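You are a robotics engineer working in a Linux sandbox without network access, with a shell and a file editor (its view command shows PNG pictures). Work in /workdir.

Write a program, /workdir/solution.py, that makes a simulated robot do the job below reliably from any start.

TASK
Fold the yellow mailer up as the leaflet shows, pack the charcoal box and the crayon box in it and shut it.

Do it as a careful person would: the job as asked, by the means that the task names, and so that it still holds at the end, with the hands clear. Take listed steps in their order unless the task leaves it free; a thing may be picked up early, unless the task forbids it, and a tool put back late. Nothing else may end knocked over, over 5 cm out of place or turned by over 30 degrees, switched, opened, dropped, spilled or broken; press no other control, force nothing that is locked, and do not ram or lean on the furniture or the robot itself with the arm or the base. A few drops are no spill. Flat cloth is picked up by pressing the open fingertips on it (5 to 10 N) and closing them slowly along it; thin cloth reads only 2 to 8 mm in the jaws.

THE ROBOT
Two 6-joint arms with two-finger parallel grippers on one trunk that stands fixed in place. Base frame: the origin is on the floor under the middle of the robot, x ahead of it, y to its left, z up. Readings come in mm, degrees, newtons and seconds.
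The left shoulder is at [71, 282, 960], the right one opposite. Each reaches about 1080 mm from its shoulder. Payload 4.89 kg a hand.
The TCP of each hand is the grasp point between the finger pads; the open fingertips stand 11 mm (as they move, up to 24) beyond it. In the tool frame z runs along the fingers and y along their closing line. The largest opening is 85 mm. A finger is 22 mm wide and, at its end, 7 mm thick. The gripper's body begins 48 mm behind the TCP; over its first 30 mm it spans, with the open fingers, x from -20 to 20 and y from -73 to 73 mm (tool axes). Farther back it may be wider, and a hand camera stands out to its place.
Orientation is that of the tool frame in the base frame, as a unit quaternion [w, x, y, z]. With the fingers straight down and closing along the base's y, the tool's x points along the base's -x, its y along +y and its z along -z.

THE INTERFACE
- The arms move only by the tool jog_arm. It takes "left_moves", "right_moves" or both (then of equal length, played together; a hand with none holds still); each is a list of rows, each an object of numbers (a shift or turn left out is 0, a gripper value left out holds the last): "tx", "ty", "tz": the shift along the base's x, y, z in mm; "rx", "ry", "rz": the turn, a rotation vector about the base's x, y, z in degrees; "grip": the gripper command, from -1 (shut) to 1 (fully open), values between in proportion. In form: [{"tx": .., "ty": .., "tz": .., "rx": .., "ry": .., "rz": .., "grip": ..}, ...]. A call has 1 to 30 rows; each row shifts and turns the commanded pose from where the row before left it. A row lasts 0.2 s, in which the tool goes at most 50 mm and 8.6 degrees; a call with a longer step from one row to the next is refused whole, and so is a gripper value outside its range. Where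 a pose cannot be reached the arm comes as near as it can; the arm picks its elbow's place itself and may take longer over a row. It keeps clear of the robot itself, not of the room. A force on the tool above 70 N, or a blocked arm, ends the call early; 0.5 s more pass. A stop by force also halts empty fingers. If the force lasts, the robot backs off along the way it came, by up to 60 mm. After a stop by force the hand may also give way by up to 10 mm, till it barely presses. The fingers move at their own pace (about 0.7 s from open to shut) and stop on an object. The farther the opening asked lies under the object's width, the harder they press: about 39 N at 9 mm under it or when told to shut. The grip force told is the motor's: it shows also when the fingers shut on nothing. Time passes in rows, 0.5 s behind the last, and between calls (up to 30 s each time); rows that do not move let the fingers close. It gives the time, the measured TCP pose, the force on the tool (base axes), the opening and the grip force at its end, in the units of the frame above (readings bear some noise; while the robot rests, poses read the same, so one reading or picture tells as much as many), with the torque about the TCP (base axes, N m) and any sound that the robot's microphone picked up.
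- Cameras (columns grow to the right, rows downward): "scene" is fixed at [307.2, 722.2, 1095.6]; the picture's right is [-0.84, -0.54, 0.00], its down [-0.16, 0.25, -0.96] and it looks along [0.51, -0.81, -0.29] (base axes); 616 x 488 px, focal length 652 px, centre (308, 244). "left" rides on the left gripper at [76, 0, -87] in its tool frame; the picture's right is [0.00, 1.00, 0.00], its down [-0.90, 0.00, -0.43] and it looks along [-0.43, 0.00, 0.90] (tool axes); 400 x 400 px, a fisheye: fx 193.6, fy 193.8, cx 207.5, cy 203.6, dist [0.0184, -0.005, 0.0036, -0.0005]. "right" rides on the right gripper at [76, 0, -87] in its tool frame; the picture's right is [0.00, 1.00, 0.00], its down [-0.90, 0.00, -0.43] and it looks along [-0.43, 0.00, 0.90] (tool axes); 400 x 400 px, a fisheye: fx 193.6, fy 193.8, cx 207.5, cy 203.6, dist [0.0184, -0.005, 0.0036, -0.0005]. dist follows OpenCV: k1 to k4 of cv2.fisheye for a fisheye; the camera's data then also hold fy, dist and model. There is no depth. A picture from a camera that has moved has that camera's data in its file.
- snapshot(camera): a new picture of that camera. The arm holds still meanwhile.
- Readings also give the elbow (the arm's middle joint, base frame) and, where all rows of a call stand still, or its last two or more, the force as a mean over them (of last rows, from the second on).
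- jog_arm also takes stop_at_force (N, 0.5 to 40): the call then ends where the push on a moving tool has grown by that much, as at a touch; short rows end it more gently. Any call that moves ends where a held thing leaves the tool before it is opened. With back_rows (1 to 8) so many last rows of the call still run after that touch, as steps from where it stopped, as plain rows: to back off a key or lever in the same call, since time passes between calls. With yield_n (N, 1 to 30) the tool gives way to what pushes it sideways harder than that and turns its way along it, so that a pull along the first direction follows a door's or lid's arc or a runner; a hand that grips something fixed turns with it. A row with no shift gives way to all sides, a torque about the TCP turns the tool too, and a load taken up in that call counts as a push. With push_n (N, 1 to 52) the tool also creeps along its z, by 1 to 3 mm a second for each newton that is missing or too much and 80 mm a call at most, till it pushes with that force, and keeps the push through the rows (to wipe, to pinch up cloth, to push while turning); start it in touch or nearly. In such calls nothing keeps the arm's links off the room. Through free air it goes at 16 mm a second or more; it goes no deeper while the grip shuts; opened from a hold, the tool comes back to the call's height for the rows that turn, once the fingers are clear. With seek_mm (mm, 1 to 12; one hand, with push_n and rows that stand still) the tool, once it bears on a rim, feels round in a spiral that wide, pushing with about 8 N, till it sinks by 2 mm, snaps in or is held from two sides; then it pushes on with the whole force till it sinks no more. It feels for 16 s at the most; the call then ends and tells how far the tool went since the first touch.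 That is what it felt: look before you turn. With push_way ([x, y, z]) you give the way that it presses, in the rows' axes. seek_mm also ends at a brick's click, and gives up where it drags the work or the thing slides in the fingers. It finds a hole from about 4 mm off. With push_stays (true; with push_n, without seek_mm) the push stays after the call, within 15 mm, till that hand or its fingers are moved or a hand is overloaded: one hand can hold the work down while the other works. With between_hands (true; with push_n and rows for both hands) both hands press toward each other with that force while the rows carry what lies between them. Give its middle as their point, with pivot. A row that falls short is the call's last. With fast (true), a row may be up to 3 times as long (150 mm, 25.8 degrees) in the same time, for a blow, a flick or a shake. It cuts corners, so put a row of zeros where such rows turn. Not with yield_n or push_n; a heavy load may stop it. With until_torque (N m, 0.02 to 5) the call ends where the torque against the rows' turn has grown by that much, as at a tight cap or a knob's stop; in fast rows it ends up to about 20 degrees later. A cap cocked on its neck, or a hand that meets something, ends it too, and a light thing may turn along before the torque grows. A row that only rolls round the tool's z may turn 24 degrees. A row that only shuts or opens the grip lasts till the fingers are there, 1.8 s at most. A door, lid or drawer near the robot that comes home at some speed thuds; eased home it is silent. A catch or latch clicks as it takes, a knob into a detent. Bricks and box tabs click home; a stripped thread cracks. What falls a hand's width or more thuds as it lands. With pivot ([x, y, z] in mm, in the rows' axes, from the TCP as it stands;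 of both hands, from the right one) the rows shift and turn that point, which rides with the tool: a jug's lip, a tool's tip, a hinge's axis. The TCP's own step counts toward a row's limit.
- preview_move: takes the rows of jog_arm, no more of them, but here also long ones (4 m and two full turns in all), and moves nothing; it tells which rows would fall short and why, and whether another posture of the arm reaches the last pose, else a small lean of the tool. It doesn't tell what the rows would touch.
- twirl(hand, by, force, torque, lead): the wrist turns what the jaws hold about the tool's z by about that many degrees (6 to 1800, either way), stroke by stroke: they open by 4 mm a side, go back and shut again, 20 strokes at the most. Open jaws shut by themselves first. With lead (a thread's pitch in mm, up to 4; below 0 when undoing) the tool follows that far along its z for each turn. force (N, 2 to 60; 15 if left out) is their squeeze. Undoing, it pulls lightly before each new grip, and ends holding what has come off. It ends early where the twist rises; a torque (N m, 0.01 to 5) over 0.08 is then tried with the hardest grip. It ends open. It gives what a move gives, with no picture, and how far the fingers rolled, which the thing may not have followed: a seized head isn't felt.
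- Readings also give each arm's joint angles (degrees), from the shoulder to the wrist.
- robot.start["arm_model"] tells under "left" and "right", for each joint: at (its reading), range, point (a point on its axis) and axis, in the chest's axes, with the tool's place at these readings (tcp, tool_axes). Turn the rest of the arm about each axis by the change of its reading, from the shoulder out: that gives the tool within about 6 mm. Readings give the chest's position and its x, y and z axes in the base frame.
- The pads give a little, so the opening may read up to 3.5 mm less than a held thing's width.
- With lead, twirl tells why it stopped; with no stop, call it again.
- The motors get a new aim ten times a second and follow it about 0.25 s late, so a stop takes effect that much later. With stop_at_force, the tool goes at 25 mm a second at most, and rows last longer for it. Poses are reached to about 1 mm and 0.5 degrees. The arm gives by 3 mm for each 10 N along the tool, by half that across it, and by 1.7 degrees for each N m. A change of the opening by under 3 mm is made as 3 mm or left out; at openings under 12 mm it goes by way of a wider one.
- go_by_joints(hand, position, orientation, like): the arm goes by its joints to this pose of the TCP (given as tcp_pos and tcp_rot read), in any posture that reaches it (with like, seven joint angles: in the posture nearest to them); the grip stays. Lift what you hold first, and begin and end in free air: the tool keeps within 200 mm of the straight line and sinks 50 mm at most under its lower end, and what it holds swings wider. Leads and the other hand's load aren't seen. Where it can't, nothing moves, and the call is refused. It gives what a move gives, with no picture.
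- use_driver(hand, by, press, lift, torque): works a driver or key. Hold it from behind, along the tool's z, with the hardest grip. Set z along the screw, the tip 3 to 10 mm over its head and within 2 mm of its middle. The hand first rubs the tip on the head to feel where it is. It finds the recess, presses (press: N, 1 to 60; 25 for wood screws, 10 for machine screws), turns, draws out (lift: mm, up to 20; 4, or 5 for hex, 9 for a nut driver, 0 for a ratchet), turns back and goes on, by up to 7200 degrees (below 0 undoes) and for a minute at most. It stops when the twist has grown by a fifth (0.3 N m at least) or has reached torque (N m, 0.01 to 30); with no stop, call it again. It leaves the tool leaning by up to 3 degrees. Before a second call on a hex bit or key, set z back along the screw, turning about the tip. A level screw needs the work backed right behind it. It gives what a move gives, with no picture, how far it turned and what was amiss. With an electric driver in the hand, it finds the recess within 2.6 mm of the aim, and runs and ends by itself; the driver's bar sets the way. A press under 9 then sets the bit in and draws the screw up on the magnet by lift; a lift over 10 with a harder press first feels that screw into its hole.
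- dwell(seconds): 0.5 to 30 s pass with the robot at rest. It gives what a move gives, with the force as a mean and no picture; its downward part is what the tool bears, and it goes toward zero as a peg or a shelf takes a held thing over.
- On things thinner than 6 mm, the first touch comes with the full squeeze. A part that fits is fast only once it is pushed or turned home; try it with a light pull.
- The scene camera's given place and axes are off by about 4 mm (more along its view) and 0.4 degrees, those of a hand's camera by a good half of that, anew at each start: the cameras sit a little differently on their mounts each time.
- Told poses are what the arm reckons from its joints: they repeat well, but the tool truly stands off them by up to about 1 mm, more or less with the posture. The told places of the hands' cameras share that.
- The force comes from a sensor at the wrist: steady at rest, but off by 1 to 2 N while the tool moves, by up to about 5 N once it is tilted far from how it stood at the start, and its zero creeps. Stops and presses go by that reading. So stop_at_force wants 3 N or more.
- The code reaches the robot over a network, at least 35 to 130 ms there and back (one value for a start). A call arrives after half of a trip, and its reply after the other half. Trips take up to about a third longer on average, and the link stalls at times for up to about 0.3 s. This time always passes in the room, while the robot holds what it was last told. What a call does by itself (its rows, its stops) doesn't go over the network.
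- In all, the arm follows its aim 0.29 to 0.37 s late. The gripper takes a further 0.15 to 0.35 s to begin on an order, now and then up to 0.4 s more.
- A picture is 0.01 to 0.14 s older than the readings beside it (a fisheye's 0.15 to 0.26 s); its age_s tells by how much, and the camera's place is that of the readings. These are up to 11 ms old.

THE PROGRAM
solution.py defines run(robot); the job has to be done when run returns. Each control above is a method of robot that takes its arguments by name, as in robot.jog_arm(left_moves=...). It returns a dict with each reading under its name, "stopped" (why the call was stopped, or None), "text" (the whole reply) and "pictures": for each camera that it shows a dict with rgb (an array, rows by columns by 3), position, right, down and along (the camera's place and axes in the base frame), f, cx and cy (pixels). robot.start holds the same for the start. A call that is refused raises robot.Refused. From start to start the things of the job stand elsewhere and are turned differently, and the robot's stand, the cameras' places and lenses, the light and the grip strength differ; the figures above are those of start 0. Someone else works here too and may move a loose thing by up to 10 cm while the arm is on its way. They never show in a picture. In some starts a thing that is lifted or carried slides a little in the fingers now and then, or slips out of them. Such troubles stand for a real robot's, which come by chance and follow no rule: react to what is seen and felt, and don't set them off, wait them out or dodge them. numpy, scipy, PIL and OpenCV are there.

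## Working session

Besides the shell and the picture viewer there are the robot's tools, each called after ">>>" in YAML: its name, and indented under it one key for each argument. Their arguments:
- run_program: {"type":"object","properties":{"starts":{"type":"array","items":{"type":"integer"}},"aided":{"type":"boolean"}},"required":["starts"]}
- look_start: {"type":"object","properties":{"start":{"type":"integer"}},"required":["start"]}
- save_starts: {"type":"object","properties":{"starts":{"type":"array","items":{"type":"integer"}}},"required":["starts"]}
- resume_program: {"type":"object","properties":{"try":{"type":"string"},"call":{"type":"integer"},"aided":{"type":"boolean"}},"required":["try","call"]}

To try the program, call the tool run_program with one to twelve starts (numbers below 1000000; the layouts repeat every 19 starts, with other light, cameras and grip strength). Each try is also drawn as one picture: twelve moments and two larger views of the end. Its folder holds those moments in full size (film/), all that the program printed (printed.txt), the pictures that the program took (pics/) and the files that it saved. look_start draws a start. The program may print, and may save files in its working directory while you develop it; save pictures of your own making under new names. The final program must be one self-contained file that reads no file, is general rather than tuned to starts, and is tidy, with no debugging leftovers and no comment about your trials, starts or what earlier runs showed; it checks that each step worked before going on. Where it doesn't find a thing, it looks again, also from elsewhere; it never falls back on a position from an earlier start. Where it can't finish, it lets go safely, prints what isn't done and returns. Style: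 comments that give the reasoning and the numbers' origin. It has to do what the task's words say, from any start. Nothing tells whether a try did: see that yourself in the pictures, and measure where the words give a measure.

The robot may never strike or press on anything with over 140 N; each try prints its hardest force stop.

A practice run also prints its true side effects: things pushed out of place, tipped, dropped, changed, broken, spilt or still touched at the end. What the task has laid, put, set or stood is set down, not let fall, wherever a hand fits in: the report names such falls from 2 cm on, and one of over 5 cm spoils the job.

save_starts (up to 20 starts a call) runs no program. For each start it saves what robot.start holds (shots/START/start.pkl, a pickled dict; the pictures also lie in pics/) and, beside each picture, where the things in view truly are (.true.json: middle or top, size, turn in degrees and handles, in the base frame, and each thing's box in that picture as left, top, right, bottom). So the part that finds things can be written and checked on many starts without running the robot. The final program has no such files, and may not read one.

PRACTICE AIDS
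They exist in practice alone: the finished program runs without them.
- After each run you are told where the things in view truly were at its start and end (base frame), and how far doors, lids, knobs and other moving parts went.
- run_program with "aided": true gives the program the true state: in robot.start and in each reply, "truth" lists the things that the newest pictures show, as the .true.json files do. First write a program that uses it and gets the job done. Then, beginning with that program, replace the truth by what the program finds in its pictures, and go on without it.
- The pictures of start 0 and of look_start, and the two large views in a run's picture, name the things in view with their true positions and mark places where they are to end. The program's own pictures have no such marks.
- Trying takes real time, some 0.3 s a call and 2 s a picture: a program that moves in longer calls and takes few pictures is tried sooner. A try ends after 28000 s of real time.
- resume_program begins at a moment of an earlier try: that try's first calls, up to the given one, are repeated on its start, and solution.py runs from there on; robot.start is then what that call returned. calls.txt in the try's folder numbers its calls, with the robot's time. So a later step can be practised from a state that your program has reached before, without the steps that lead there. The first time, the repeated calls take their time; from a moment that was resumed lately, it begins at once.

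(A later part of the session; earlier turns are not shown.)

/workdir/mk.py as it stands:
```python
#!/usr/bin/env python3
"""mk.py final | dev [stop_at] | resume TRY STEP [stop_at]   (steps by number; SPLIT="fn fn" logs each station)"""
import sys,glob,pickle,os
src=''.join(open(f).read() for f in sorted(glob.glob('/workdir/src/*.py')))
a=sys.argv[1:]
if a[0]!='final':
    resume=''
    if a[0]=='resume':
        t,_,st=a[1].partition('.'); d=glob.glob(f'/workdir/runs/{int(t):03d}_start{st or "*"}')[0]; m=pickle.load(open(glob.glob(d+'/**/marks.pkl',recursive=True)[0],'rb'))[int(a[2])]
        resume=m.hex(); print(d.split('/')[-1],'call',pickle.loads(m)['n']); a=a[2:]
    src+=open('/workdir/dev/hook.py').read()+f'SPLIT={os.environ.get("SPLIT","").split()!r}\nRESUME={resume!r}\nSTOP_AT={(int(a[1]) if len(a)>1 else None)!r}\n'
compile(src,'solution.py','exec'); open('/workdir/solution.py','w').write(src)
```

View /workdir/v/m.png

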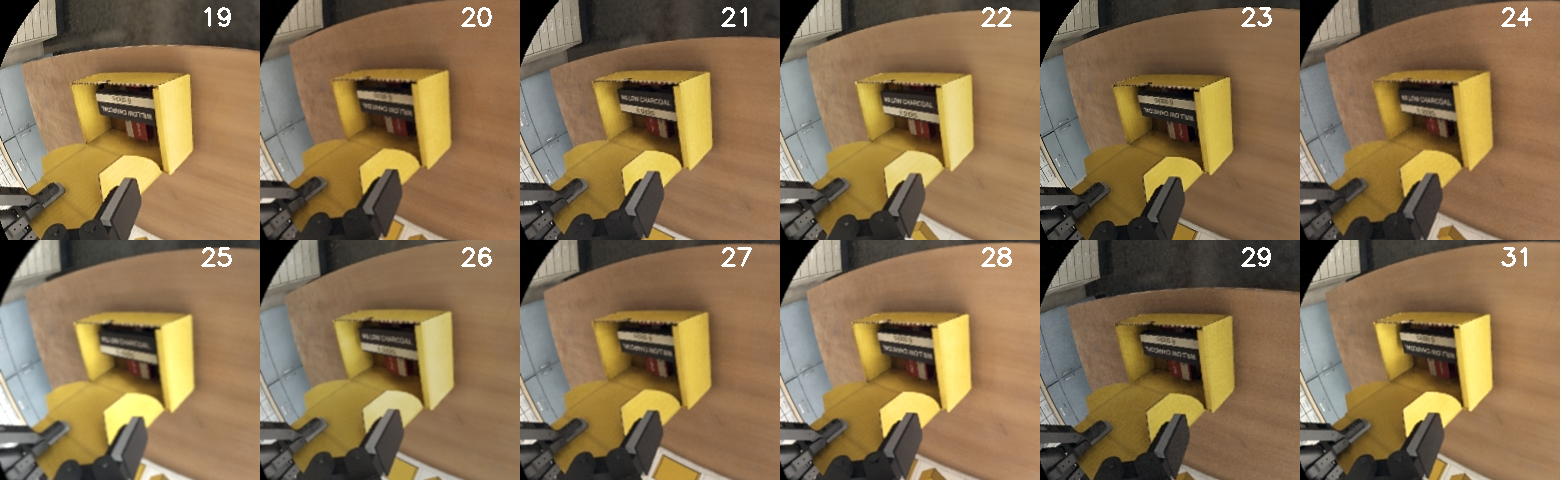

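View /workdir/runs/044_start24/film.png

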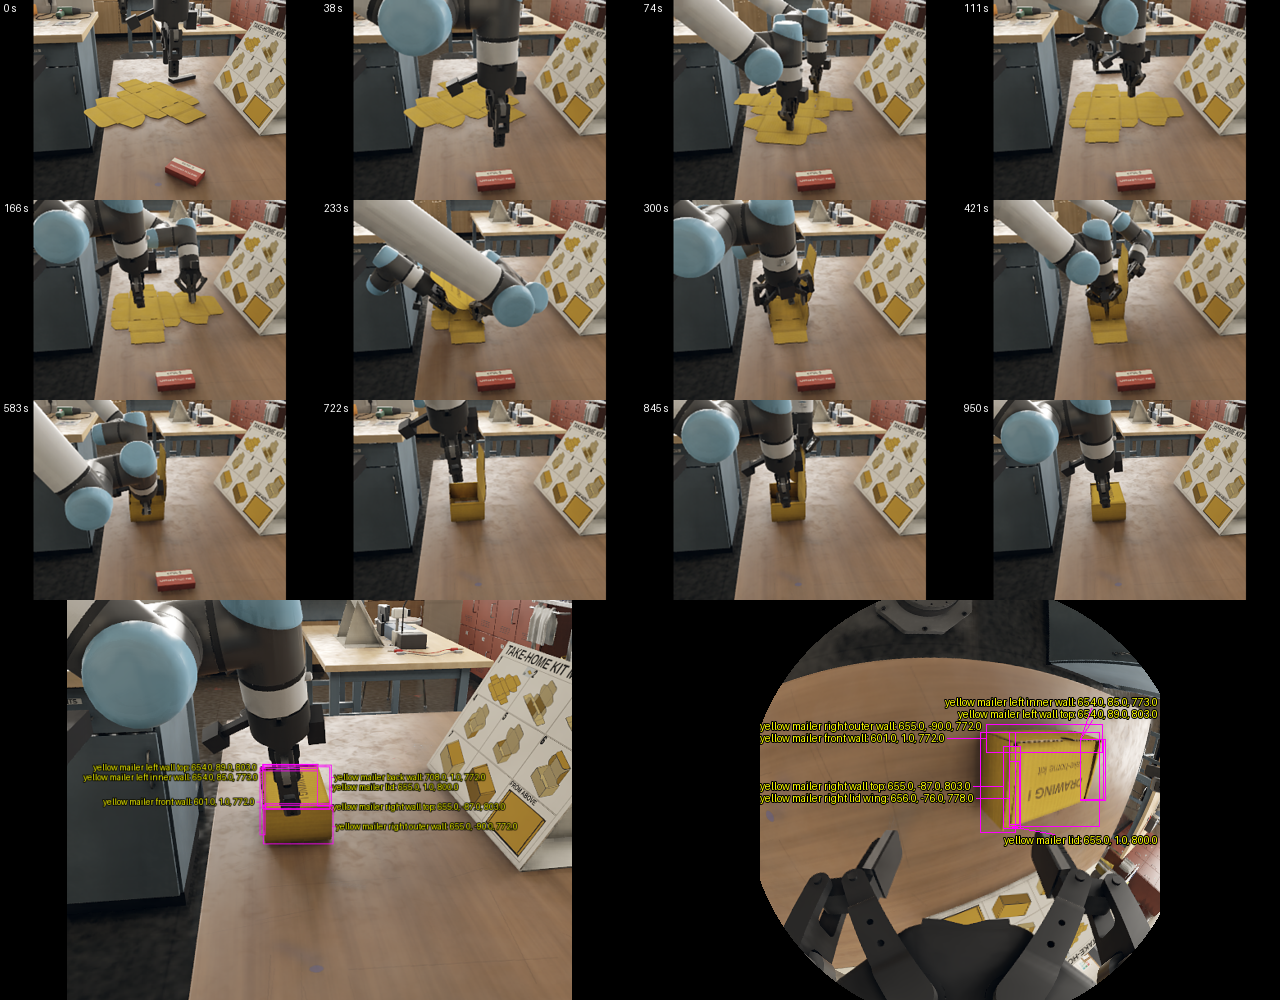

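```bash
cd /workdir && ./mk.py final && wc -l solution.py && python3 -m py_compile solution.py && (python3 -m pyflakes solution.py 2>&1 | head -20); sed -n 1,330p solution.py
```

```text
1332 solution.py
python3.13: No module named pyflakes
from contextlib import suppress
from functools import partial

import cv2
import numpy as np
from scipy.spatial.transform import Rotation

TABLE = 740.0                      # height of the table top in the base frame
X, Y, Z = np.eye(3)
LEFT, RIGHT = -1, 1                # a side of the mailer, and the hand that works on it
FRONT, BACK = -1, 1
HAND = {LEFT: 'left', RIGHT: 'right'}
END = {FRONT: 'front', BACK: 'back'}


class Failed(Exception):
    """The job can't go on."""


class Setback(Failed):
    """Something went wrong that another try may mend."""


class Slipped(Setback):
    """What the fingers were to hold has left them."""


class Blocked(Setback):
    """A hand ran into something, or could not get where it was sent."""


# ---------------------------------------------------------------- geometry

def sin(degrees):
    return np.sin(np.radians(degrees))


def cos(degrees):
    return np.cos(np.radians(degrees))


def ray(degrees):
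    return np.array([cos(degrees), sin(degrees)])


def wrap(degrees, period=360):
    return (degrees + period / 2) % period - period / 2


def unit(v):
    return np.asarray(v, float) / np.linalg.norm(v)


def rot(axis, degrees):
    x, y, z = unit(axis)
    k = np.array([[0, -z, y], [z, 0, -x], [-y, x, 0]])
    return np.eye(3) + sin(degrees) * k + (1 - cos(degrees)) * k @ k


def turn_of(R):
    """The rotation vector of R, in degrees."""
    return np.degrees(Rotation.from_matrix(R).as_rotvec())


def turned(vector):
    """The rotation matrix of a rotation vector in degrees."""
    return Rotation.from_rotvec(np.radians(vector)).as_matrix()


class Frame:
    """Axes of a thing on the table. For the mailer: u along its length to the right,
    v from the front wall toward the lid, h up from the table; the origin under the base's middle."""

    def __init__(self, x, y, yaw):
        self.origin, self.yaw, self.R = np.array([x, y, TABLE]), yaw, rot(Z, yaw)
        self.U, self.V = self.R[:, 0], self.R[:, 1]

    def way(self, u, v, h):
        return self.R @ np.array([u, v, h], float)

    def at(self, u, v, h):
        return self.origin + self.way(u, v, h)

    def local(self, point):
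        return (point - self.origin) @ self.R

    def tool(self, fingers, camera):
        """Tool axes with the fingers along one way and the camera toward another."""
        return tool_axes(self.way(*fingers), self.way(*camera))


def tool_axes(fingers, camera):
    z = unit(fingers)
    x = unit(camera - z * (camera @ z))
    return np.stack([x, np.cross(z, x), z], 1)


DOWN = tool_axes(-Z, -X)


def tip_reach(width):
    """How far the fingertips stand beyond the TCP: they swing on 57 mm links, 11 open, 24 shut."""
    return np.sqrt(57 ** 2 - (width / 2 - 5) ** 2) - 32.4


def place(point, R, width, spot=(0, 0, 0)):
    """The pose (TCP, axes, opening) that puts a spot of the hand on a point.
    The spot is given in tool axes from the middle between the fingertips."""
    return point - R @ (np.array(spot, float) + [0, 0, tip_reach(width)]), R, width


# ---------------------------------------------------------------- shapes

def ring(corners, step=7):
    """A flat polygon as points about a step apart, counter-clockwise."""
    c = np.array(corners, float)
    if cv2.contourArea(c.astype(np.float32), True) < 0:
        c = c[::-1]
    points = np.concatenate([np.linspace(a, b, int(np.linalg.norm(b - a) / step) + 1, endpoint=False)
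                             for a, b in zip(c, np.roll(c, -1, 0))])
    return np.c_[points, np.zeros(len(points))]


def mirrored(half, axis):
    """A whole outline from its half on the positive side of u (axis 0) or v (axis 1)."""
    return half + [(-u, v) if axis == 0 else (u, -v) for u, v in half[::-1]]


def blank():
    """The panels of the flat blank, measured from pictures: name -> (the panel it hangs on,
    a point of the crease, the way from the crease over the panel, outline). Parents come first."""
    panels = {
        'base': (None, (0, 0), (1, 0), mirrored([(90.8, -54), (90.8, 54)], 0)),
        'front wall': ('base', (0, -54), (0, -1),
                       mirrored([(87.5, -54), (87.5, -114.6), (10, -114.6), (7, -107.5), (1, -104.6)], 0)),
        'back wall': ('base', (0, 54), (0, 1), mirrored([(87.5, 54), (87.5, 114), (79.8, 115)], 0)),
        'lid': ('back wall', (0, 115), (0, 1), mirrored([(79.8, 115), (79.8, 219.7)], 0)),
        'tuck flap': ('lid', (0, 219.7), (0, 1), mirrored([(74.6, 219.7), (74.6, 257), (69.5, 269.7), (57, 275)], 0)),
    }
    for s, side in HAND.items():
        def add(name, parent, crease, outline):
            panels[f'{side} {name}'] = (parent, (s * crease, 0), (s, 0), [(s * u, v) for u, v in outline])
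        for e, end in END.items():
            add(f'{end} ear', f'{end} wall', 87.5,
                [(u, e * v) for u, v in ((87.5, 57), (137.7, 57), (137.7, 96.3), (112.5, 111.3), (87.5, 112))])
        add('outer wall', 'base', 90.8, mirrored([(90.8, 55.3), (151.8, 55.3)], 1))
        add('wall top', f'{side} outer wall', 151.8, mirrored([(151.8, 53), (158.5, 51.5)], 1))
        add('inner wall', f'{side} wall top', 158.5,
            mirrored([(158.5, 51.5), (218.5, 48.3), (218.5, 38), (221, 36), (221, 19), (218.5, 17)], 1))
        add('lid wing', 'lid', 79.8,
            [(79.8, 117.5), (101.5, 124.8), (116.8, 141), (131.1, 160.5), (131.1, 195), (79.8, 213.3)])
    return {name: (parent, np.array([*point, 0.0]), np.cross([*way, 0], Z), ring(outline))
            for name, (parent, point, way, outline) in panels.items()}


PANELS = blank()
CARD = 3.0                         # thickness; the creases lie in its middle


def frame_of(state):
    return Frame(state['x'], state['y'], state['yaw'])


def mailer_faces(state, eye):
    """Of each panel the outline of the face that is turned to the eye.
    state holds x, y, yaw and the angle of each crease."""
    F = frame_of(state)
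    placed, faces = {None: (F.R, F.at(0, 0, CARD / 2))}, {}
    for name, (parent, point, axis, outline) in PANELS.items():
        R, p = placed[parent]
        if state.get(name):
            fold = rot(axis, state[name])
            R, p = R @ fold, p + R @ (point - fold @ point)
        placed[name] = R, p
        facing = np.sign((eye - p) @ R[:, 2])
        faces[name] = outline @ R.T + p + facing * CARD / 2 * R[:, 2]
    return faces


BOXES = {'crayon box': (85, 48, 17), 'charcoal box': (125, 40, 17)}


def box_shape(name):
    """A function like mailer_faces for a box: its top and four sides. state holds x, y, yaw and h."""
    a, b, c = np.array(BOXES[name]) / (2, 2, 1)
    rings = [ring(mirrored([(a, -b), (a, b)], 0)) + [0, 0, c]]
    for s in (-1, 1):
        rings.append(ring(mirrored([(a, 0), (a, c)], 0))[:, [0, 2, 1]] + [0, s * b, 0])
        rings.append(ring(mirrored([(b, 0), (b, c)], 0))[:, [2, 0, 1]] + [s * a, 0, 0])

    def faces(state, eye):
        F = frame_of(state)
        return {i: points @ F.R.T + F.at(0, 0, state['h']) for i, points in enumerate(rings)}
    return faces


SHAPES = {'mailer': mailer_faces, **{name: box_shape(name) for name in BOXES}}


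# ---------------------------------------------------------------- seeing

def sample(image, pixels):
    pixels = pixels.astype(np.float32)
    return cv2.remap(image, pixels[..., 0], pixels[..., 1], cv2.INTER_LINEAR)


def hand_parts(width):
    """Blocks (x, y, z ranges in tool axes) that hold what a hand's own camera sees of it, and the rest."""
    w, tip = width / 2, tip_reach(width)
    fingers = [part for s in (-1, 1) for part in (
        ((-13, 13), (s * (w - 2), s * (w + 16)), (tip - 42, tip + 2)),
        ((-21, 21), (s * w / 3, s * (45 + w * .7)), (-70, tip - 36)))]
    return fingers + [((-30, 30), (-40, 40), (-75, -46))], [
        ((-55, 42), (-66, 66), (-125, -45)), ((40, 102), (-25, 25), (-125, -75)), ((-62, 62), (-62, 62), (-260, -125))]


class View:
    """A picture of a hand's fisheye camera, sorted into what looks like each thing."""

    def __init__(self, shot, hand, poses):
        self.shot, self.hand = shot, hand
        self.eye = np.array(shot['position'], float)
        self.axes = np.array([shot['right'], shot['down'], shot['along']], float)
        self.size = shot['rgb'].shape[:2]
        self.centre = np.array([shot['cx'], shot['cy']]) - .5      # told from the first pixel's corner
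        self.free = self.not_hidden(poses)

        # Ratios of the colours don't change with shade. Wood and greys have the same yellowness,
        # the card about 0.7 more and the crayon box's red 0.6 less, under any colour cast.
        r, g, b = np.log(cv2.GaussianBlur(shot['rgb'].astype(np.float32), (0, 0), .6) + 8).transpose(2, 0, 1)
        lit = self.free & (g > np.log(45))
        yellow, warm = 2 * g - r - b, r - b
        plain = np.percentile(yellow[lit], 20)
        yellow -= np.median(yellow[lit & (yellow < plain + .2)])
        # The print of both boxes is black and white, which lacks the wood's warmth. That warmth is
        # taken from round about, since glare pales the wood in places.
        bare = lit & (abs(yellow) < .2)
        usual = np.percentile(warm[bare], 75)
        bare = (bare & (warm > usual / 2)).astype(np.float32)
        wood = (cv2.blur(warm * bare, (81, 81)) + .02 * usual) / (cv2.blur(bare, (81, 81)) + .02)
        grey = np.clip((1 - warm / np.maximum(wood, .2)) / .8, 0, 1)
        red = np.clip(-yellow / .55, 0, 1)
        self.wood = ((abs(yellow) < .2) & (grey < .5)).astype(np.float32)
        self.red = red
        # Card that faces the light may be overexposed, down to a quarter of its yellowness. Its edge
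        # then lies at half of what it has there.
        brightest, yellowest = (cv2.dilate(image, np.ones((7, 7), np.uint8)) for image in (g, yellow))
        card = np.maximum(np.interp(brightest, np.log((200, 240)), (.66, .2)), np.minimum(yellowest, .66))
        self.looks = {'mailer': np.clip(yellow / card, 0, 1).astype(np.float32), 'charcoal box': grey,
                      'crayon box': np.maximum(grey, red)}

    def not_hidden(self, poses):
        """The pixels inside the lens's circle that no hand covers."""
        free = np.zeros(self.size, np.uint8)
        cv2.circle(free, (round(self.shot['cx']), round(self.shot['cy'])), round(1.08 * self.shot['f']), 1, -1)
        for hand, (p, R, width) in poses.items():
            fingers, body = hand_parts(width)
            for part in fingers + (body if hand != self.hand else []):
                points = np.stack(np.meshgrid(*(np.linspace(*span, 3) for span in part)), -1).reshape(-1, 3) @ R.T + p
                ahead = (points - self.eye) @ self.axes[2] > 0
                if ahead.any():
                    cv2.fillConvexPoly(free, cv2.convexHull(self.project(points[ahead]).astype(np.int32)), 0)
        return free > 0

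    def project(self, points, state={}):
        """Pixels of points. state may hold how far this camera truly sits off its told place."""
        mount = np.array([state.get((self.hand, i), 0.0) for i in range(6)])
        q = ((points - self.eye) @ self.axes.T - mount[:3]) @ turned(mount[3:])
        off = np.hypot(q[..., 0], q[..., 1]) + 1e-9
        t = np.arctan2(off, q[..., 2])
        t = t * (1 + sum(k * t ** (2 * i + 2) for i, k in enumerate(self.shot['dist'])))
        return q[..., :2] * (t / off)[..., None] * (self.shot['f'], self.shot['fy']) + self.centre

    def outlines(self, thing, state):
        faces = SHAPES[thing](state, self.eye)
        pixels = self.project(np.concatenate(list(faces.values())), state)
        return dict(zip(faces, np.split(pixels, np.cumsum([len(f) for f in faces.values()])[:-1])))

    def covered(self, outlines):
        mask = np.zeros(self.size, np.uint8)
        for points in outlines.values():
            cv2.fillPoly(mask, [np.round(points * 16).astype(np.int32)], 1, shift=4)
        return mask

    def overlap(self, thing, state):
        """Pixels of the shape that look like the thing, less those that don't."""
        return (2 * self.looks[thing][(self.covered(self.outlines(thing, state)) > 0) & self.free] - 1).sum()

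    def edges(self, thing, state, reach):
        """Where the shape's silhouette should be seen: the points' numbers, their outward normals, and
        how many pixels farther out the picture's edge lies (NaN where there is none within reach)."""
        outlines = self.outlines(thing, state)
        normals = []
        for points in outlines.values():
            along = (np.roll(points, -1, 0) - np.roll(points, 1, 0))
            side = np.sign(cv2.contourArea(points.astype(np.float32), True))
            normals.append(side * along[:, ::-1] * (1, -1) / (np.linalg.norm(along, axis=1, keepdims=True) + 1e-9))
        points, normals = np.concatenate(list(outlines.values())), np.concatenate(normals)
        mask, steps = self.covered(outlines).astype(np.float32), np.arange(-reach, reach + .1, .5)

        def across(image, offsets):
            return sample(image, points[:, None] + normals[:, None] * np.array(offsets)[:, None])
        seen = np.flatnonzero((across(mask, (2, 3.5)).max(1) < .2) & (across(mask, (-1.5, -3)).min(1) > .8)
                              & (across(self.free.astype(np.float32), (-3, 0, 3)).min(1) > .99))
        profile = across(self.looks[thing], steps)[seen] - .5
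        inner, outer = profile[:, :-1], profile[:, 1:]
        where = np.where((inner > 0) & (outer <= 0), steps[:-1] + .5 * inner / np.maximum(inner - outer, 1e-6), np.inf)
        gap = np.take_along_axis(where, abs(where).argmin(1)[:, None], 1)[:, 0]
        return seen, normals[seen], np.where(np.isfinite(gap), gap, np.nan)


def climb(views, state, keys, steps, cost=0):
    """Change keys of the mailer's state by ever smaller steps (mm or degrees) while its overlap grows.
    A change must win cost pixels a picture for each square of it."""
    first = state

    def score(trial):
        change = sum((trial[key] - first[key]) ** 2 for key in keys)
        return sum(view.overlap('mailer', trial) - cost * change for view in views)
    best = score(state)
    for step in steps if keys else ():
        for _ in range(8):
            trials = [{**state, key: state[key] + change} for key in keys for change in (-step, step)]
            scores = [score(trial) for trial in trials]
            if max(scores) <= best:
                break
            best, state = max(scores), trials[int(np.argmax(scores))]
    return best, state
```

```bash
cd /workdir && sed -n 330,760p solution.py
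```

```text
def fit(views, thing, state, spread):
    """Lay the shape's silhouette on the pictures' edges. spread tells for each free key how far it may
    be off. Gives the new state and the share of the silhouette that fits."""
    keys, state = list(spread), dict(state)
    first = np.array([state.get(key, 0.0) for key in keys], float)
    values, prior = first.copy(), np.diag([spread[key] ** -2.0 for key in keys])
    for reach in (9, 7, 5, 4, 3, 3):
        state.update(zip(keys, values))
        normal, pull, gaps = prior.copy(), prior @ (first - values), []
        for view in views:
            seen, normals, gap = view.edges(thing, state, reach)

            def pixels(trial):
                return np.concatenate(list(view.outlines(thing, trial).values()))[seen]
            here = pixels(state)
            slope = np.stack([((pixels({**state, key: state[key] + .1}) - here) * normals).sum(1) / .1 for key in keys], 1)
            # Far edges are likelier something else's. Neighbouring points err alike, so each counts half.
            weight = np.nan_to_num(.5 / (1 + (gap / (reach / 3)) ** 2))
            normal += slope.T @ (slope * weight[:, None])
            pull += slope.T @ (weight * np.nan_to_num(gap))
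            gaps.append(gap)
        values += np.linalg.solve(normal, pull)
    state.update(zip(keys, values))
    gaps = np.concatenate(gaps)
    return state, np.mean(abs(gaps) < 1.5) if len(gaps) >= 20 else 0.0


def measure(views, state, guesses):
    """The half-folded mailer's state, from the guess at its creases that looks most like the pictures.
    Its place is fitted first, or the creases would bend to make up for a shift; and they are held to
    their guess by 30 pixels at 10 degrees, since some hardly show. The first guess is the likely one,
    so another must be better by 60 pixels a picture."""
    shift = {'x': 4, 'y': 4, 'yaw': 2}
    tried = [climb(views, fit(views, 'mailer', {**state, **guess}, shift)[0], list(guess), (12, 4), .3) for guess in guesses]
    state = tried[np.argmax([score - 60 * len(views) * (i > 0) for i, (score, _) in enumerate(tried)])][1]
    return fit(views, 'mailer', state, {**shift, **{name: 8 if name in guesses[0] else 4 for name in PANELS if name in state}})


def relocate(views, state, guesses):
    """Where the half-folded mailer has got to, from pictures of the whole table."""
    tried = [climb(views, {**state, **guess}, ('x', 'y', 'yaw'), (32, 12, 4, 2)) for guess in guesses]
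    return max(tried, key=lambda result: result[0])[1]


def search(views, thing, state):
    """Slide a flat thing's outline, turned every way, over a plan of the table. The best place is
    filled with its looks and has wood all round. Gives state at that place."""
    cell, half = 4, 72
    xs, ys = np.arange(400, 1100, cell), np.arange(-700, 700, cell)
    top = CARD if thing == 'mailer' else state['h'] + BOXES[thing][2]
    plan = np.stack([*np.meshgrid(xs, ys), np.full((len(ys), len(xs)), TABLE + top)], -1)
    inside, around, count = np.zeros((3, len(ys), len(xs)), np.float32)
    for view in views:
        pixels = view.project(plan, state)
        free = sample(view.free.astype(np.float32), pixels) * (700 / np.linalg.norm(plan - view.eye, axis=2)) ** 4
        looks, ground = view.looks[thing], view.wood
        if thing in BOXES:         # both have grey print, so the red tells them apart; they may lie on card
            looks = looks + view.red * (1 if thing == 'crayon box' else -1)
            ground = np.maximum(ground, view.looks['mailer'])
        inside += free * sample(2 * looks - 1, pixels)
        around += free * sample(2 * ground - 1, pixels)
        count += free
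    inside, around = inside / (count + .1), around / (count + .1)
    best = -np.inf
    for yaw in range(0, 360 if thing == 'mailer' else 180, 6):
        shape = np.zeros((2 * half + 1,) * 2, np.uint8)
        for points in SHAPES[thing]({'x': 0, 'y': 0, 'h': 0, 'yaw': yaw}, Z * 9999).values():
            cv2.fillPoly(shape, [np.round(points[:, :2] / cell + half).astype(np.int32)], 1)
        rim = cv2.dilate(shape, np.ones((13, 13), np.uint8)) - cv2.dilate(shape, np.ones((5, 5), np.uint8))
        score = sum(cv2.filter2D(image, -1, part / np.float32(part.sum()), borderType=cv2.BORDER_CONSTANT)
                    for image, part in ((inside, shape), (around, rim)))
        row, column = np.unravel_index(score.argmax(), score.shape)
        if score.max() > best:
            best, state = score.max(), {**state, 'x': xs[column], 'y': ys[row], 'yaw': yaw}
    return state


def locate(views, thing, state):
    """A flat thing's place on the table, and the share of its silhouette that fits there."""
    return fit(views, thing, search(views, thing, state), {'x': 10, 'y': 10, 'yaw': 6})


# ---------------------------------------------------------------- moving

def blend(a, b, f):
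    return a[0] + (b[0] - a[0]) * f, turned(turn_of(b[1] @ a[1].T) * f) @ a[1], a[2] + (b[2] - a[2]) * f


def swing(a, b):
    """Poses from a to b that never roll the camera through the far side, where the last joint ends."""
    def lean_and_roll(R):
        axis = np.cross(-Z, R[:, 2])
        lean = axis / max(np.linalg.norm(axis), 1e-9) * np.degrees(np.arctan2(np.linalg.norm(axis), -R[2, 2]))
        return np.append(lean, turn_of(turned(-lean) @ R @ DOWN.T)[2])
    first, last = lean_and_roll(a[1]), lean_and_roll(b[1])
    poses = []
    for f in np.linspace(0, 1, int(np.linalg.norm(last - first) / 7.5) + 2)[1:]:
        k = first + (last - first) * f
        poses.append((a[0] + (b[0] - a[0]) * f, turned(k[:3]) @ rot(Z, k[3]) @ DOWN, a[2] + (b[2] - a[2]) * f))
    return poses


class Arms:
    """Takes the hands through poses (TCP, tool axes, opening) and keeps track of what they were told."""

    STIFFNESS = 2.4                # N per mm that a hand is sent into something fixed

    def __init__(self, robot):
        self.robot, self.reading = robot, robot.start
        self.aim = {s: self.pose(s) for s in HAND}
        self.pressing = {}         # hand -> the force with which it holds the mailer down
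        self.carrying = None       # the hand that has a box
        self.clicks = 0

    def pose(self, s):
        r, hand = self.reading, HAND[s]
        R = Rotation.from_quat(np.roll(r[hand + '_tcp_rot'], -1)).as_matrix()
        return np.array(r[hand + '_tcp_pos'], float), R, min(85, r[hand + '_width'])

    def force(self, s):
        return np.array(self.reading[HAND[s] + '_ft_force'], float)

    def width(self, s):
        return self.reading[HAND[s] + '_width']

    def holds(self, s):
        """Whether the fingers squeeze something; their force shows also when they are shut on nothing."""
        return self.width(s) > 1.5 and self.reading[HAND[s] + '_finger_force'] > 1.5

    def adopt(self, *hands):
        """Take the measured poses as the commanded ones."""
        for s in hands:
            self.aim[s] = (*self.pose(s)[:2], self.aim[s][2])

    def jog(self, steps, **options):
        """One call of jog_arm; each step holds a pose for every hand that moves. Tells why it stopped."""
        rows = {HAND[s] + '_moves': [] for s in steps[0]}
        for step in steps:
            for s, (p, R, width) in step.items():
                change = np.round([*(p - self.aim[s][0]), *turn_of(R @ self.aim[s][1].T)], 4)
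                row = dict(zip(('tx', 'ty', 'tz', 'rx', 'ry', 'rz'), map(float, change)))
                if abs(width - self.aim[s][2]) > 1e-6:
                    row['grip'] = float(np.clip(width / 42.5 - 1, -1, 1))
                rows[HAND[s] + '_moves'].append(row)
                self.aim[s] = p, R, width
        try:
            self.reading = self.robot.jog_arm(**rows, **options)
        except self.robot.Refused as refusal:
            self.aim = {s: self.pose(s) for s in HAND}
            raise Blocked(refusal) from None
        self.clicks += str(self.reading.get('heard')).count('click')
        return self.reading['stopped']

    def go(self, paths, speed=40, turn=8, rest=0, touch=None):
        """Take each hand along its path (all of one length), at most speed mm and turn degrees a row,
        then stand still for rest rows. With touch (N), end at such a push and tell whether one came."""
        here, steps = {s: self.aim[s] for s in paths}, []
        for poses in zip(*paths.values()):
            there = dict(zip(paths, poses))
            rows = max(max(np.linalg.norm(there[s][0] - here[s][0]) / speed, abs(there[s][2] - here[s][2]) / 20,
                           np.linalg.norm(turn_of(there[s][1] @ here[s][1].T)) / turn, 1) for s in paths)
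            for f in np.linspace(0, 1, int(np.ceil(rows - 1e-6)) + 1)[1:]:
                steps.append({s: blend(here[s], there[s], f) for s in paths})
            here = there
        steps += [here] * rest
        while steps:
            part, steps = steps[:30], steps[30:]
            stopped = self.jog(part, **({'stop_at_force': touch} if touch else {}))
            if not stopped:
                self.keep_up(paths)
                continue
            self.adopt(*HAND)
            if 'left the tool' not in stopped:
                if touch:
                    return True
                raise Blocked(stopped)
            if self.carrying in paths and not self.holds(self.carrying):
                self.carrying = None
                raise Slipped(stopped)
            # Card that slides between the pads also counts as a held thing leaving them. Go on from there.
            for s, force in self.pressing.items():
                if self.force(s)[2] < force / 2:
                    self.bear_down(s, force)
            done = np.argmin([sum(np.linalg.norm(step[s][0] - self.aim[s][0]) for s in paths) for step in part])
            left = part[done + 1:] + steps or [here]
            return self.go({s: [step[s] for step in left] for s in paths}, 48, 8.4, touch=touch)
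        if self.carrying in paths and not self.holds(self.carrying):
            self.carrying = None
            raise Slipped('the fingers are empty')
        return False

    def keep_up(self, hands):
        """A hand may lag behind its aim by what its load explains. Beyond that it has fallen short."""
        for s in hands:
            load = np.linalg.norm(self.force(s))
            short = np.linalg.norm(self.pose(s)[0] - self.aim[s][0]) - load / 2
            if short > 25:
                self.adopt(*hands)
                raise Blocked(f'the {HAND[s]} hand fell {short:.0f} mm short')
            if short > 2.5 and load < 8:
                self.adopt(s)

    def move(self, s, *path, **how):
        return self.go({s: path}, **how)

    def travel(self, s, first, *path, **how):
        """Like move, where the first pose may be turned far from the present one."""
        return self.move(s, *swing(self.aim[s], first), *path, **how)

    def shift(self, s, by, **how):
        p, R, width = self.aim[s]
        return self.move(s, (p + by, R, width), **how)

    def grip(self, s, width, rest=3):
        self.move(s, (*self.aim[s][:2], width), rest=rest)

    def wait(self, seconds):
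        self.reading = self.robot.dwell(seconds=seconds)

    def push_along(self, s, path, way, force):
        """One row for each pose of the path, while the hand keeps up a push along way."""
        self.jog([{s: pose} for pose in path], push_n=float(force), push_way=list(map(float, way)))
        self.adopt(s)

    def bear_down(self, s, force):
        """Press straight down from just above the work, and keep it up while the other hand works."""
        self.jog([{s: self.aim[s]}] * 10, push_n=force, push_way=[0, 0, -1], push_stays=True)
        self.adopt(s)
        self.pressing[s] = force

    def let_up(self, s):
        """End a press. Its aim lies up to 15 mm under the hand."""
        self.pressing.pop(s, None)
        self.jog([{s: (self.aim[s][0] + Z * up, *self.aim[s][1:])} for up in (8, 16, 26, 26)])
        self.adopt(s)

    def view(self, s):
        shot = self.robot.snapshot(camera=HAND[s])['pictures'][HAND[s]]
        return View(shot, s, {hand: self.pose(hand) for hand in HAND})


# ---------------------------------------------------------------- the job

# The blank is folded square before the robot, the lid away from it. There the base lies on the table,
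# the flat lid ends short of the leaflet, and both hands reach all of it.
BENCH = Frame(645, 0, -90)


def pad_pose(point, out, camera, lean, width=85):
    """The edge of the outer pad's tip on a point, the hand leaning outward and closing along out."""
    R = tool_axes(-out * sin(lean) - Z * cos(lean), camera)
    return place(point, R, width, (0, np.sign(R[:, 1] @ out) * width / 2, 0))


def scoop_pose(crease, out, camera, r, a, width=85, lean=45):
    """The outer pad's tip against a flap's underside, r from its crease, when it stands at a degrees."""
    across, up = r * ray(a) + CARD / 2 * ray(a - 90)
    return pad_pose(crease + out * across + Z * (CARD / 2 + up), out, camera, lean, width)


def against(point, normal, R, gap=0):
    """The shut fingertips (22 by 13 mm) laid against the card whose middle passes through a point."""
    return place(point + normal * (CARD / 2 + gap + 11 * abs(normal @ R[:, 0]) + 6.5 * abs(normal @ R[:, 1])), R, 0)


def backed(pose, by, up=0):
    """A pose drawn back along the fingers, and raised."""
    return pose[0] - pose[1][:, 2] * by + Z * up, pose[1], pose[2]


def about(pose, point, axis, degrees):
    R = rot(axis, degrees)
    return point + R @ (pose[0] - point), R @ pose[1], pose[2]


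def side_point(outer, top, inner, r, off=CARD / 2):
    """(u, h) of a point on a side flap's underside, r along the inner wall, with its creases at these angles."""
    way = outer + top + inner
    return (90.8, 1.5) + 61 * ray(outer) + 6.7 * ray(outer + top) + r * ray(way) + off * ray(way - 90)


def lid_point(lid, r, flap=0, beyond=0, off=0):
    """(v, h) of a point r along the lid and beyond that along the tuck flap, off the card's middle."""
    return (53.5, 62.5) + r * ray(90 + lid) + beyond * ray(90 + lid + flap) + off * ray(lid + flap)


def side_creases(s):
    return [f'{HAND[s]} {part}' for part in ('outer wall', 'wall top', 'inner wall')]


class Job:
    """One hand holds the mailer down while the other folds. A crease springs back by almost half of
    its fold, less if it is held for some seconds, so each is folded far past where it is to stay."""

    def __init__(self, robot):
        self.arms = Arms(robot)
        self.state = {}            # the mailer's place, its creases' angles and the cameras' true mounts
        self.boxes = {}            # name -> where it was last seen
        self.hand_for = {}         # name -> the hand on that box's side
        self.pinching = None       # the hand that holds the upright lid

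    @property
    def M(self):
        return frame_of(self.state)

    def angle(self, crease):
        return self.state.get(crease, 0)

    def mounts(self):
        return {key: value for key, value in self.state.items() if isinstance(key, tuple)}

    # -------- looking

    def view_from(self, s, pose):
        self.arms.travel(s, pose, rest=2)
        self.arms.adopt(s)
        return self.arms.view(s)

    def survey(self, x=700, y=230):
        """Both cameras high over the table, tipped forward so that the fingers hide little of it."""
        for s in HAND:
            self.arms.travel(s, (np.array([x, -s * y, TABLE + 280]), rot(Y, -10) @ DOWN, 85), rest=2)
        return [self.arms.view(s) for s in HAND]

    def find(self, thing, state, views=None):
        """Search the whole table for the flat blank or a box, from up to three places."""
        for x, y in ((700, 230), (620, 380), (780, 170)):
            found, share = locate(views or self.survey(x, y), thing, {**state, **self.mounts()})
            if share > .5:
                return found
            views = None
        raise Failed(f'the {thing} is not to be seen')

    def find_all(self):
        views = self.survey()
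        self.state = self.find('mailer', {}, views)
        self.boxes = {name: self.find(name, {'h': 0}, views) for name in BOXES}
        self.hand_for = dict(zip(sorted(BOXES, key=lambda name: self.boxes[name]['y']), (RIGHT, LEFT)))

    def calibrate(self):
        """The cameras sit about 2 mm and 0.2 degrees off their told places. The flat blank, seen from
        several sides and heights, shows by how much. Tells whether it fitted all the pictures."""
        M, views = self.M, []
        for s in HAND:
            for u, v, h, fingers, camera in ((30, 60, 130, (-s * .15, 0, -1), (s, -.2, 0)),
                                             (20, 90, 50, (0, 0, -1), (0, -1, 0)),
                                             (90, 60, 130, (0, 0, -1), (-s, -.3, 0))):
                views.append(self.view_from(s, place(M.at(s * u, v, h), M.tool(fingers, camera), 85)))
            views.append(self.view_from(s, self.perch(s)))
        spread = {(s, i): 2.5 if i < 3 else .3 for s in HAND for i in range(6)}
        state, share = fit(views, 'mailer', self.state, {'x': 10, 'y': 10, 'yaw': 3, **spread})
        if share > .7:
            self.state = state
        return share > .7

    def perch(self, s):
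        """Where a hand waits: beside the mailer, clear of the upright lid and the other hand."""
        return place(self.M.at(s * 175, -15, 135), self.M.tool((-s * .4, .1, -.9), (0, -1, 0)), 85)

    def look(self, hands, creases=(), guesses=((),)):
        """Measure the mailer anew. Each guess gives angles at which the creases just worked may
        stand now, the hoped-for ones first. Gives those creases' angles."""
        guesses = [dict(zip(creases, guess)) for guess in guesses]
        for _ in range(3):
            M, views = self.M, []
            for s in hands:        # from the side for the front and back, from the front for the sides
                aside = place(M.at(s * 235, -5, 125), M.tool((-s * .4, .08, -.9), (-s, -.15, 0)), 85)
                views += [self.view_from(s, aside), self.view_from(s, self.perch(s))]
            state, share = measure(views, self.state, guesses)
            if share > .6:
                self.state = state
                return [state[crease] for crease in creases]
            # It has been moved or pushed away. Find it from high above, then look again from near by.
            self.let_go()
            self.state, hands = relocate(self.survey(), self.state, guesses), HAND
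        raise Failed('the mailer does not look as it should')

    # -------- holding and letting go

    def hold(self, s, point, R, width, spot, force, *approach):
        self.arms.travel(s, *approach, place(point + Z * 4, R, width, spot))
        self.arms.bear_down(s, force)

    def withdraw(self, s):
        """Let go of the mailer and rise out of its walls, along the fingers and then away to the side."""
        arms = self.arms
        if s in arms.pressing:
            arms.let_up(s)
        if s == self.pinching or arms.holds(s):
            arms.grip(s, min(85, arms.width(s) + 30))
        if s == self.pinching:
            arms.move(s, backed(arms.aim[s], 60))
            self.pinching = None
        with suppress(Blocked):    # behind the lid, that may be beyond the arm's reach
            arms.move(s, backed(arms.aim[s], 40, 50))
        arms.shift(s, np.array([-15, -s * 90, 30]))

    def leave(self, s):
        self.withdraw(s)
        self.arms.travel(s, self.perch(s))

    def let_go(self):
        """Free both hands, whatever they were doing. A box is first set down where it came from."""
        arms = self.arms
        for name, s in self.hand_for.items():
            if s == arms.carrying:
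                with suppress(Setback):
                    arms.shift(s, Z * 25)
                    self.put_aside(name)
        arms.carrying = None
        for s in HAND:
            if arms.aim[s][0][2] < TABLE + 260:
                with suppress(Setback):
                    self.withdraw(s)

    def work_with(self, s):
        """Have the other hand press the base down within the walls, leaning away from this one."""
        if s in self.arms.pressing:
            self.leave(s)
            self.look([s])
        if -s not in self.arms.pressing:
            M = self.M
            R = M.tool((s * sin(15), sin(4), -1), (-s, 0, 0))
            way_in = [place(M.at(-s * u, v, h), R, 0) for u, v, h in ((130, -35, 170), (50, -10, 110), (40, -2, 70))]
            self.hold(-s, M.at(-s * 28, -2, CARD), R, 0, (10, 0, 0), 25, *way_in)

    # -------- the boxes

    def pick(self, name, along=0):
        """Take a box across its width, so far along from its middle, and lift it just off the table."""
```

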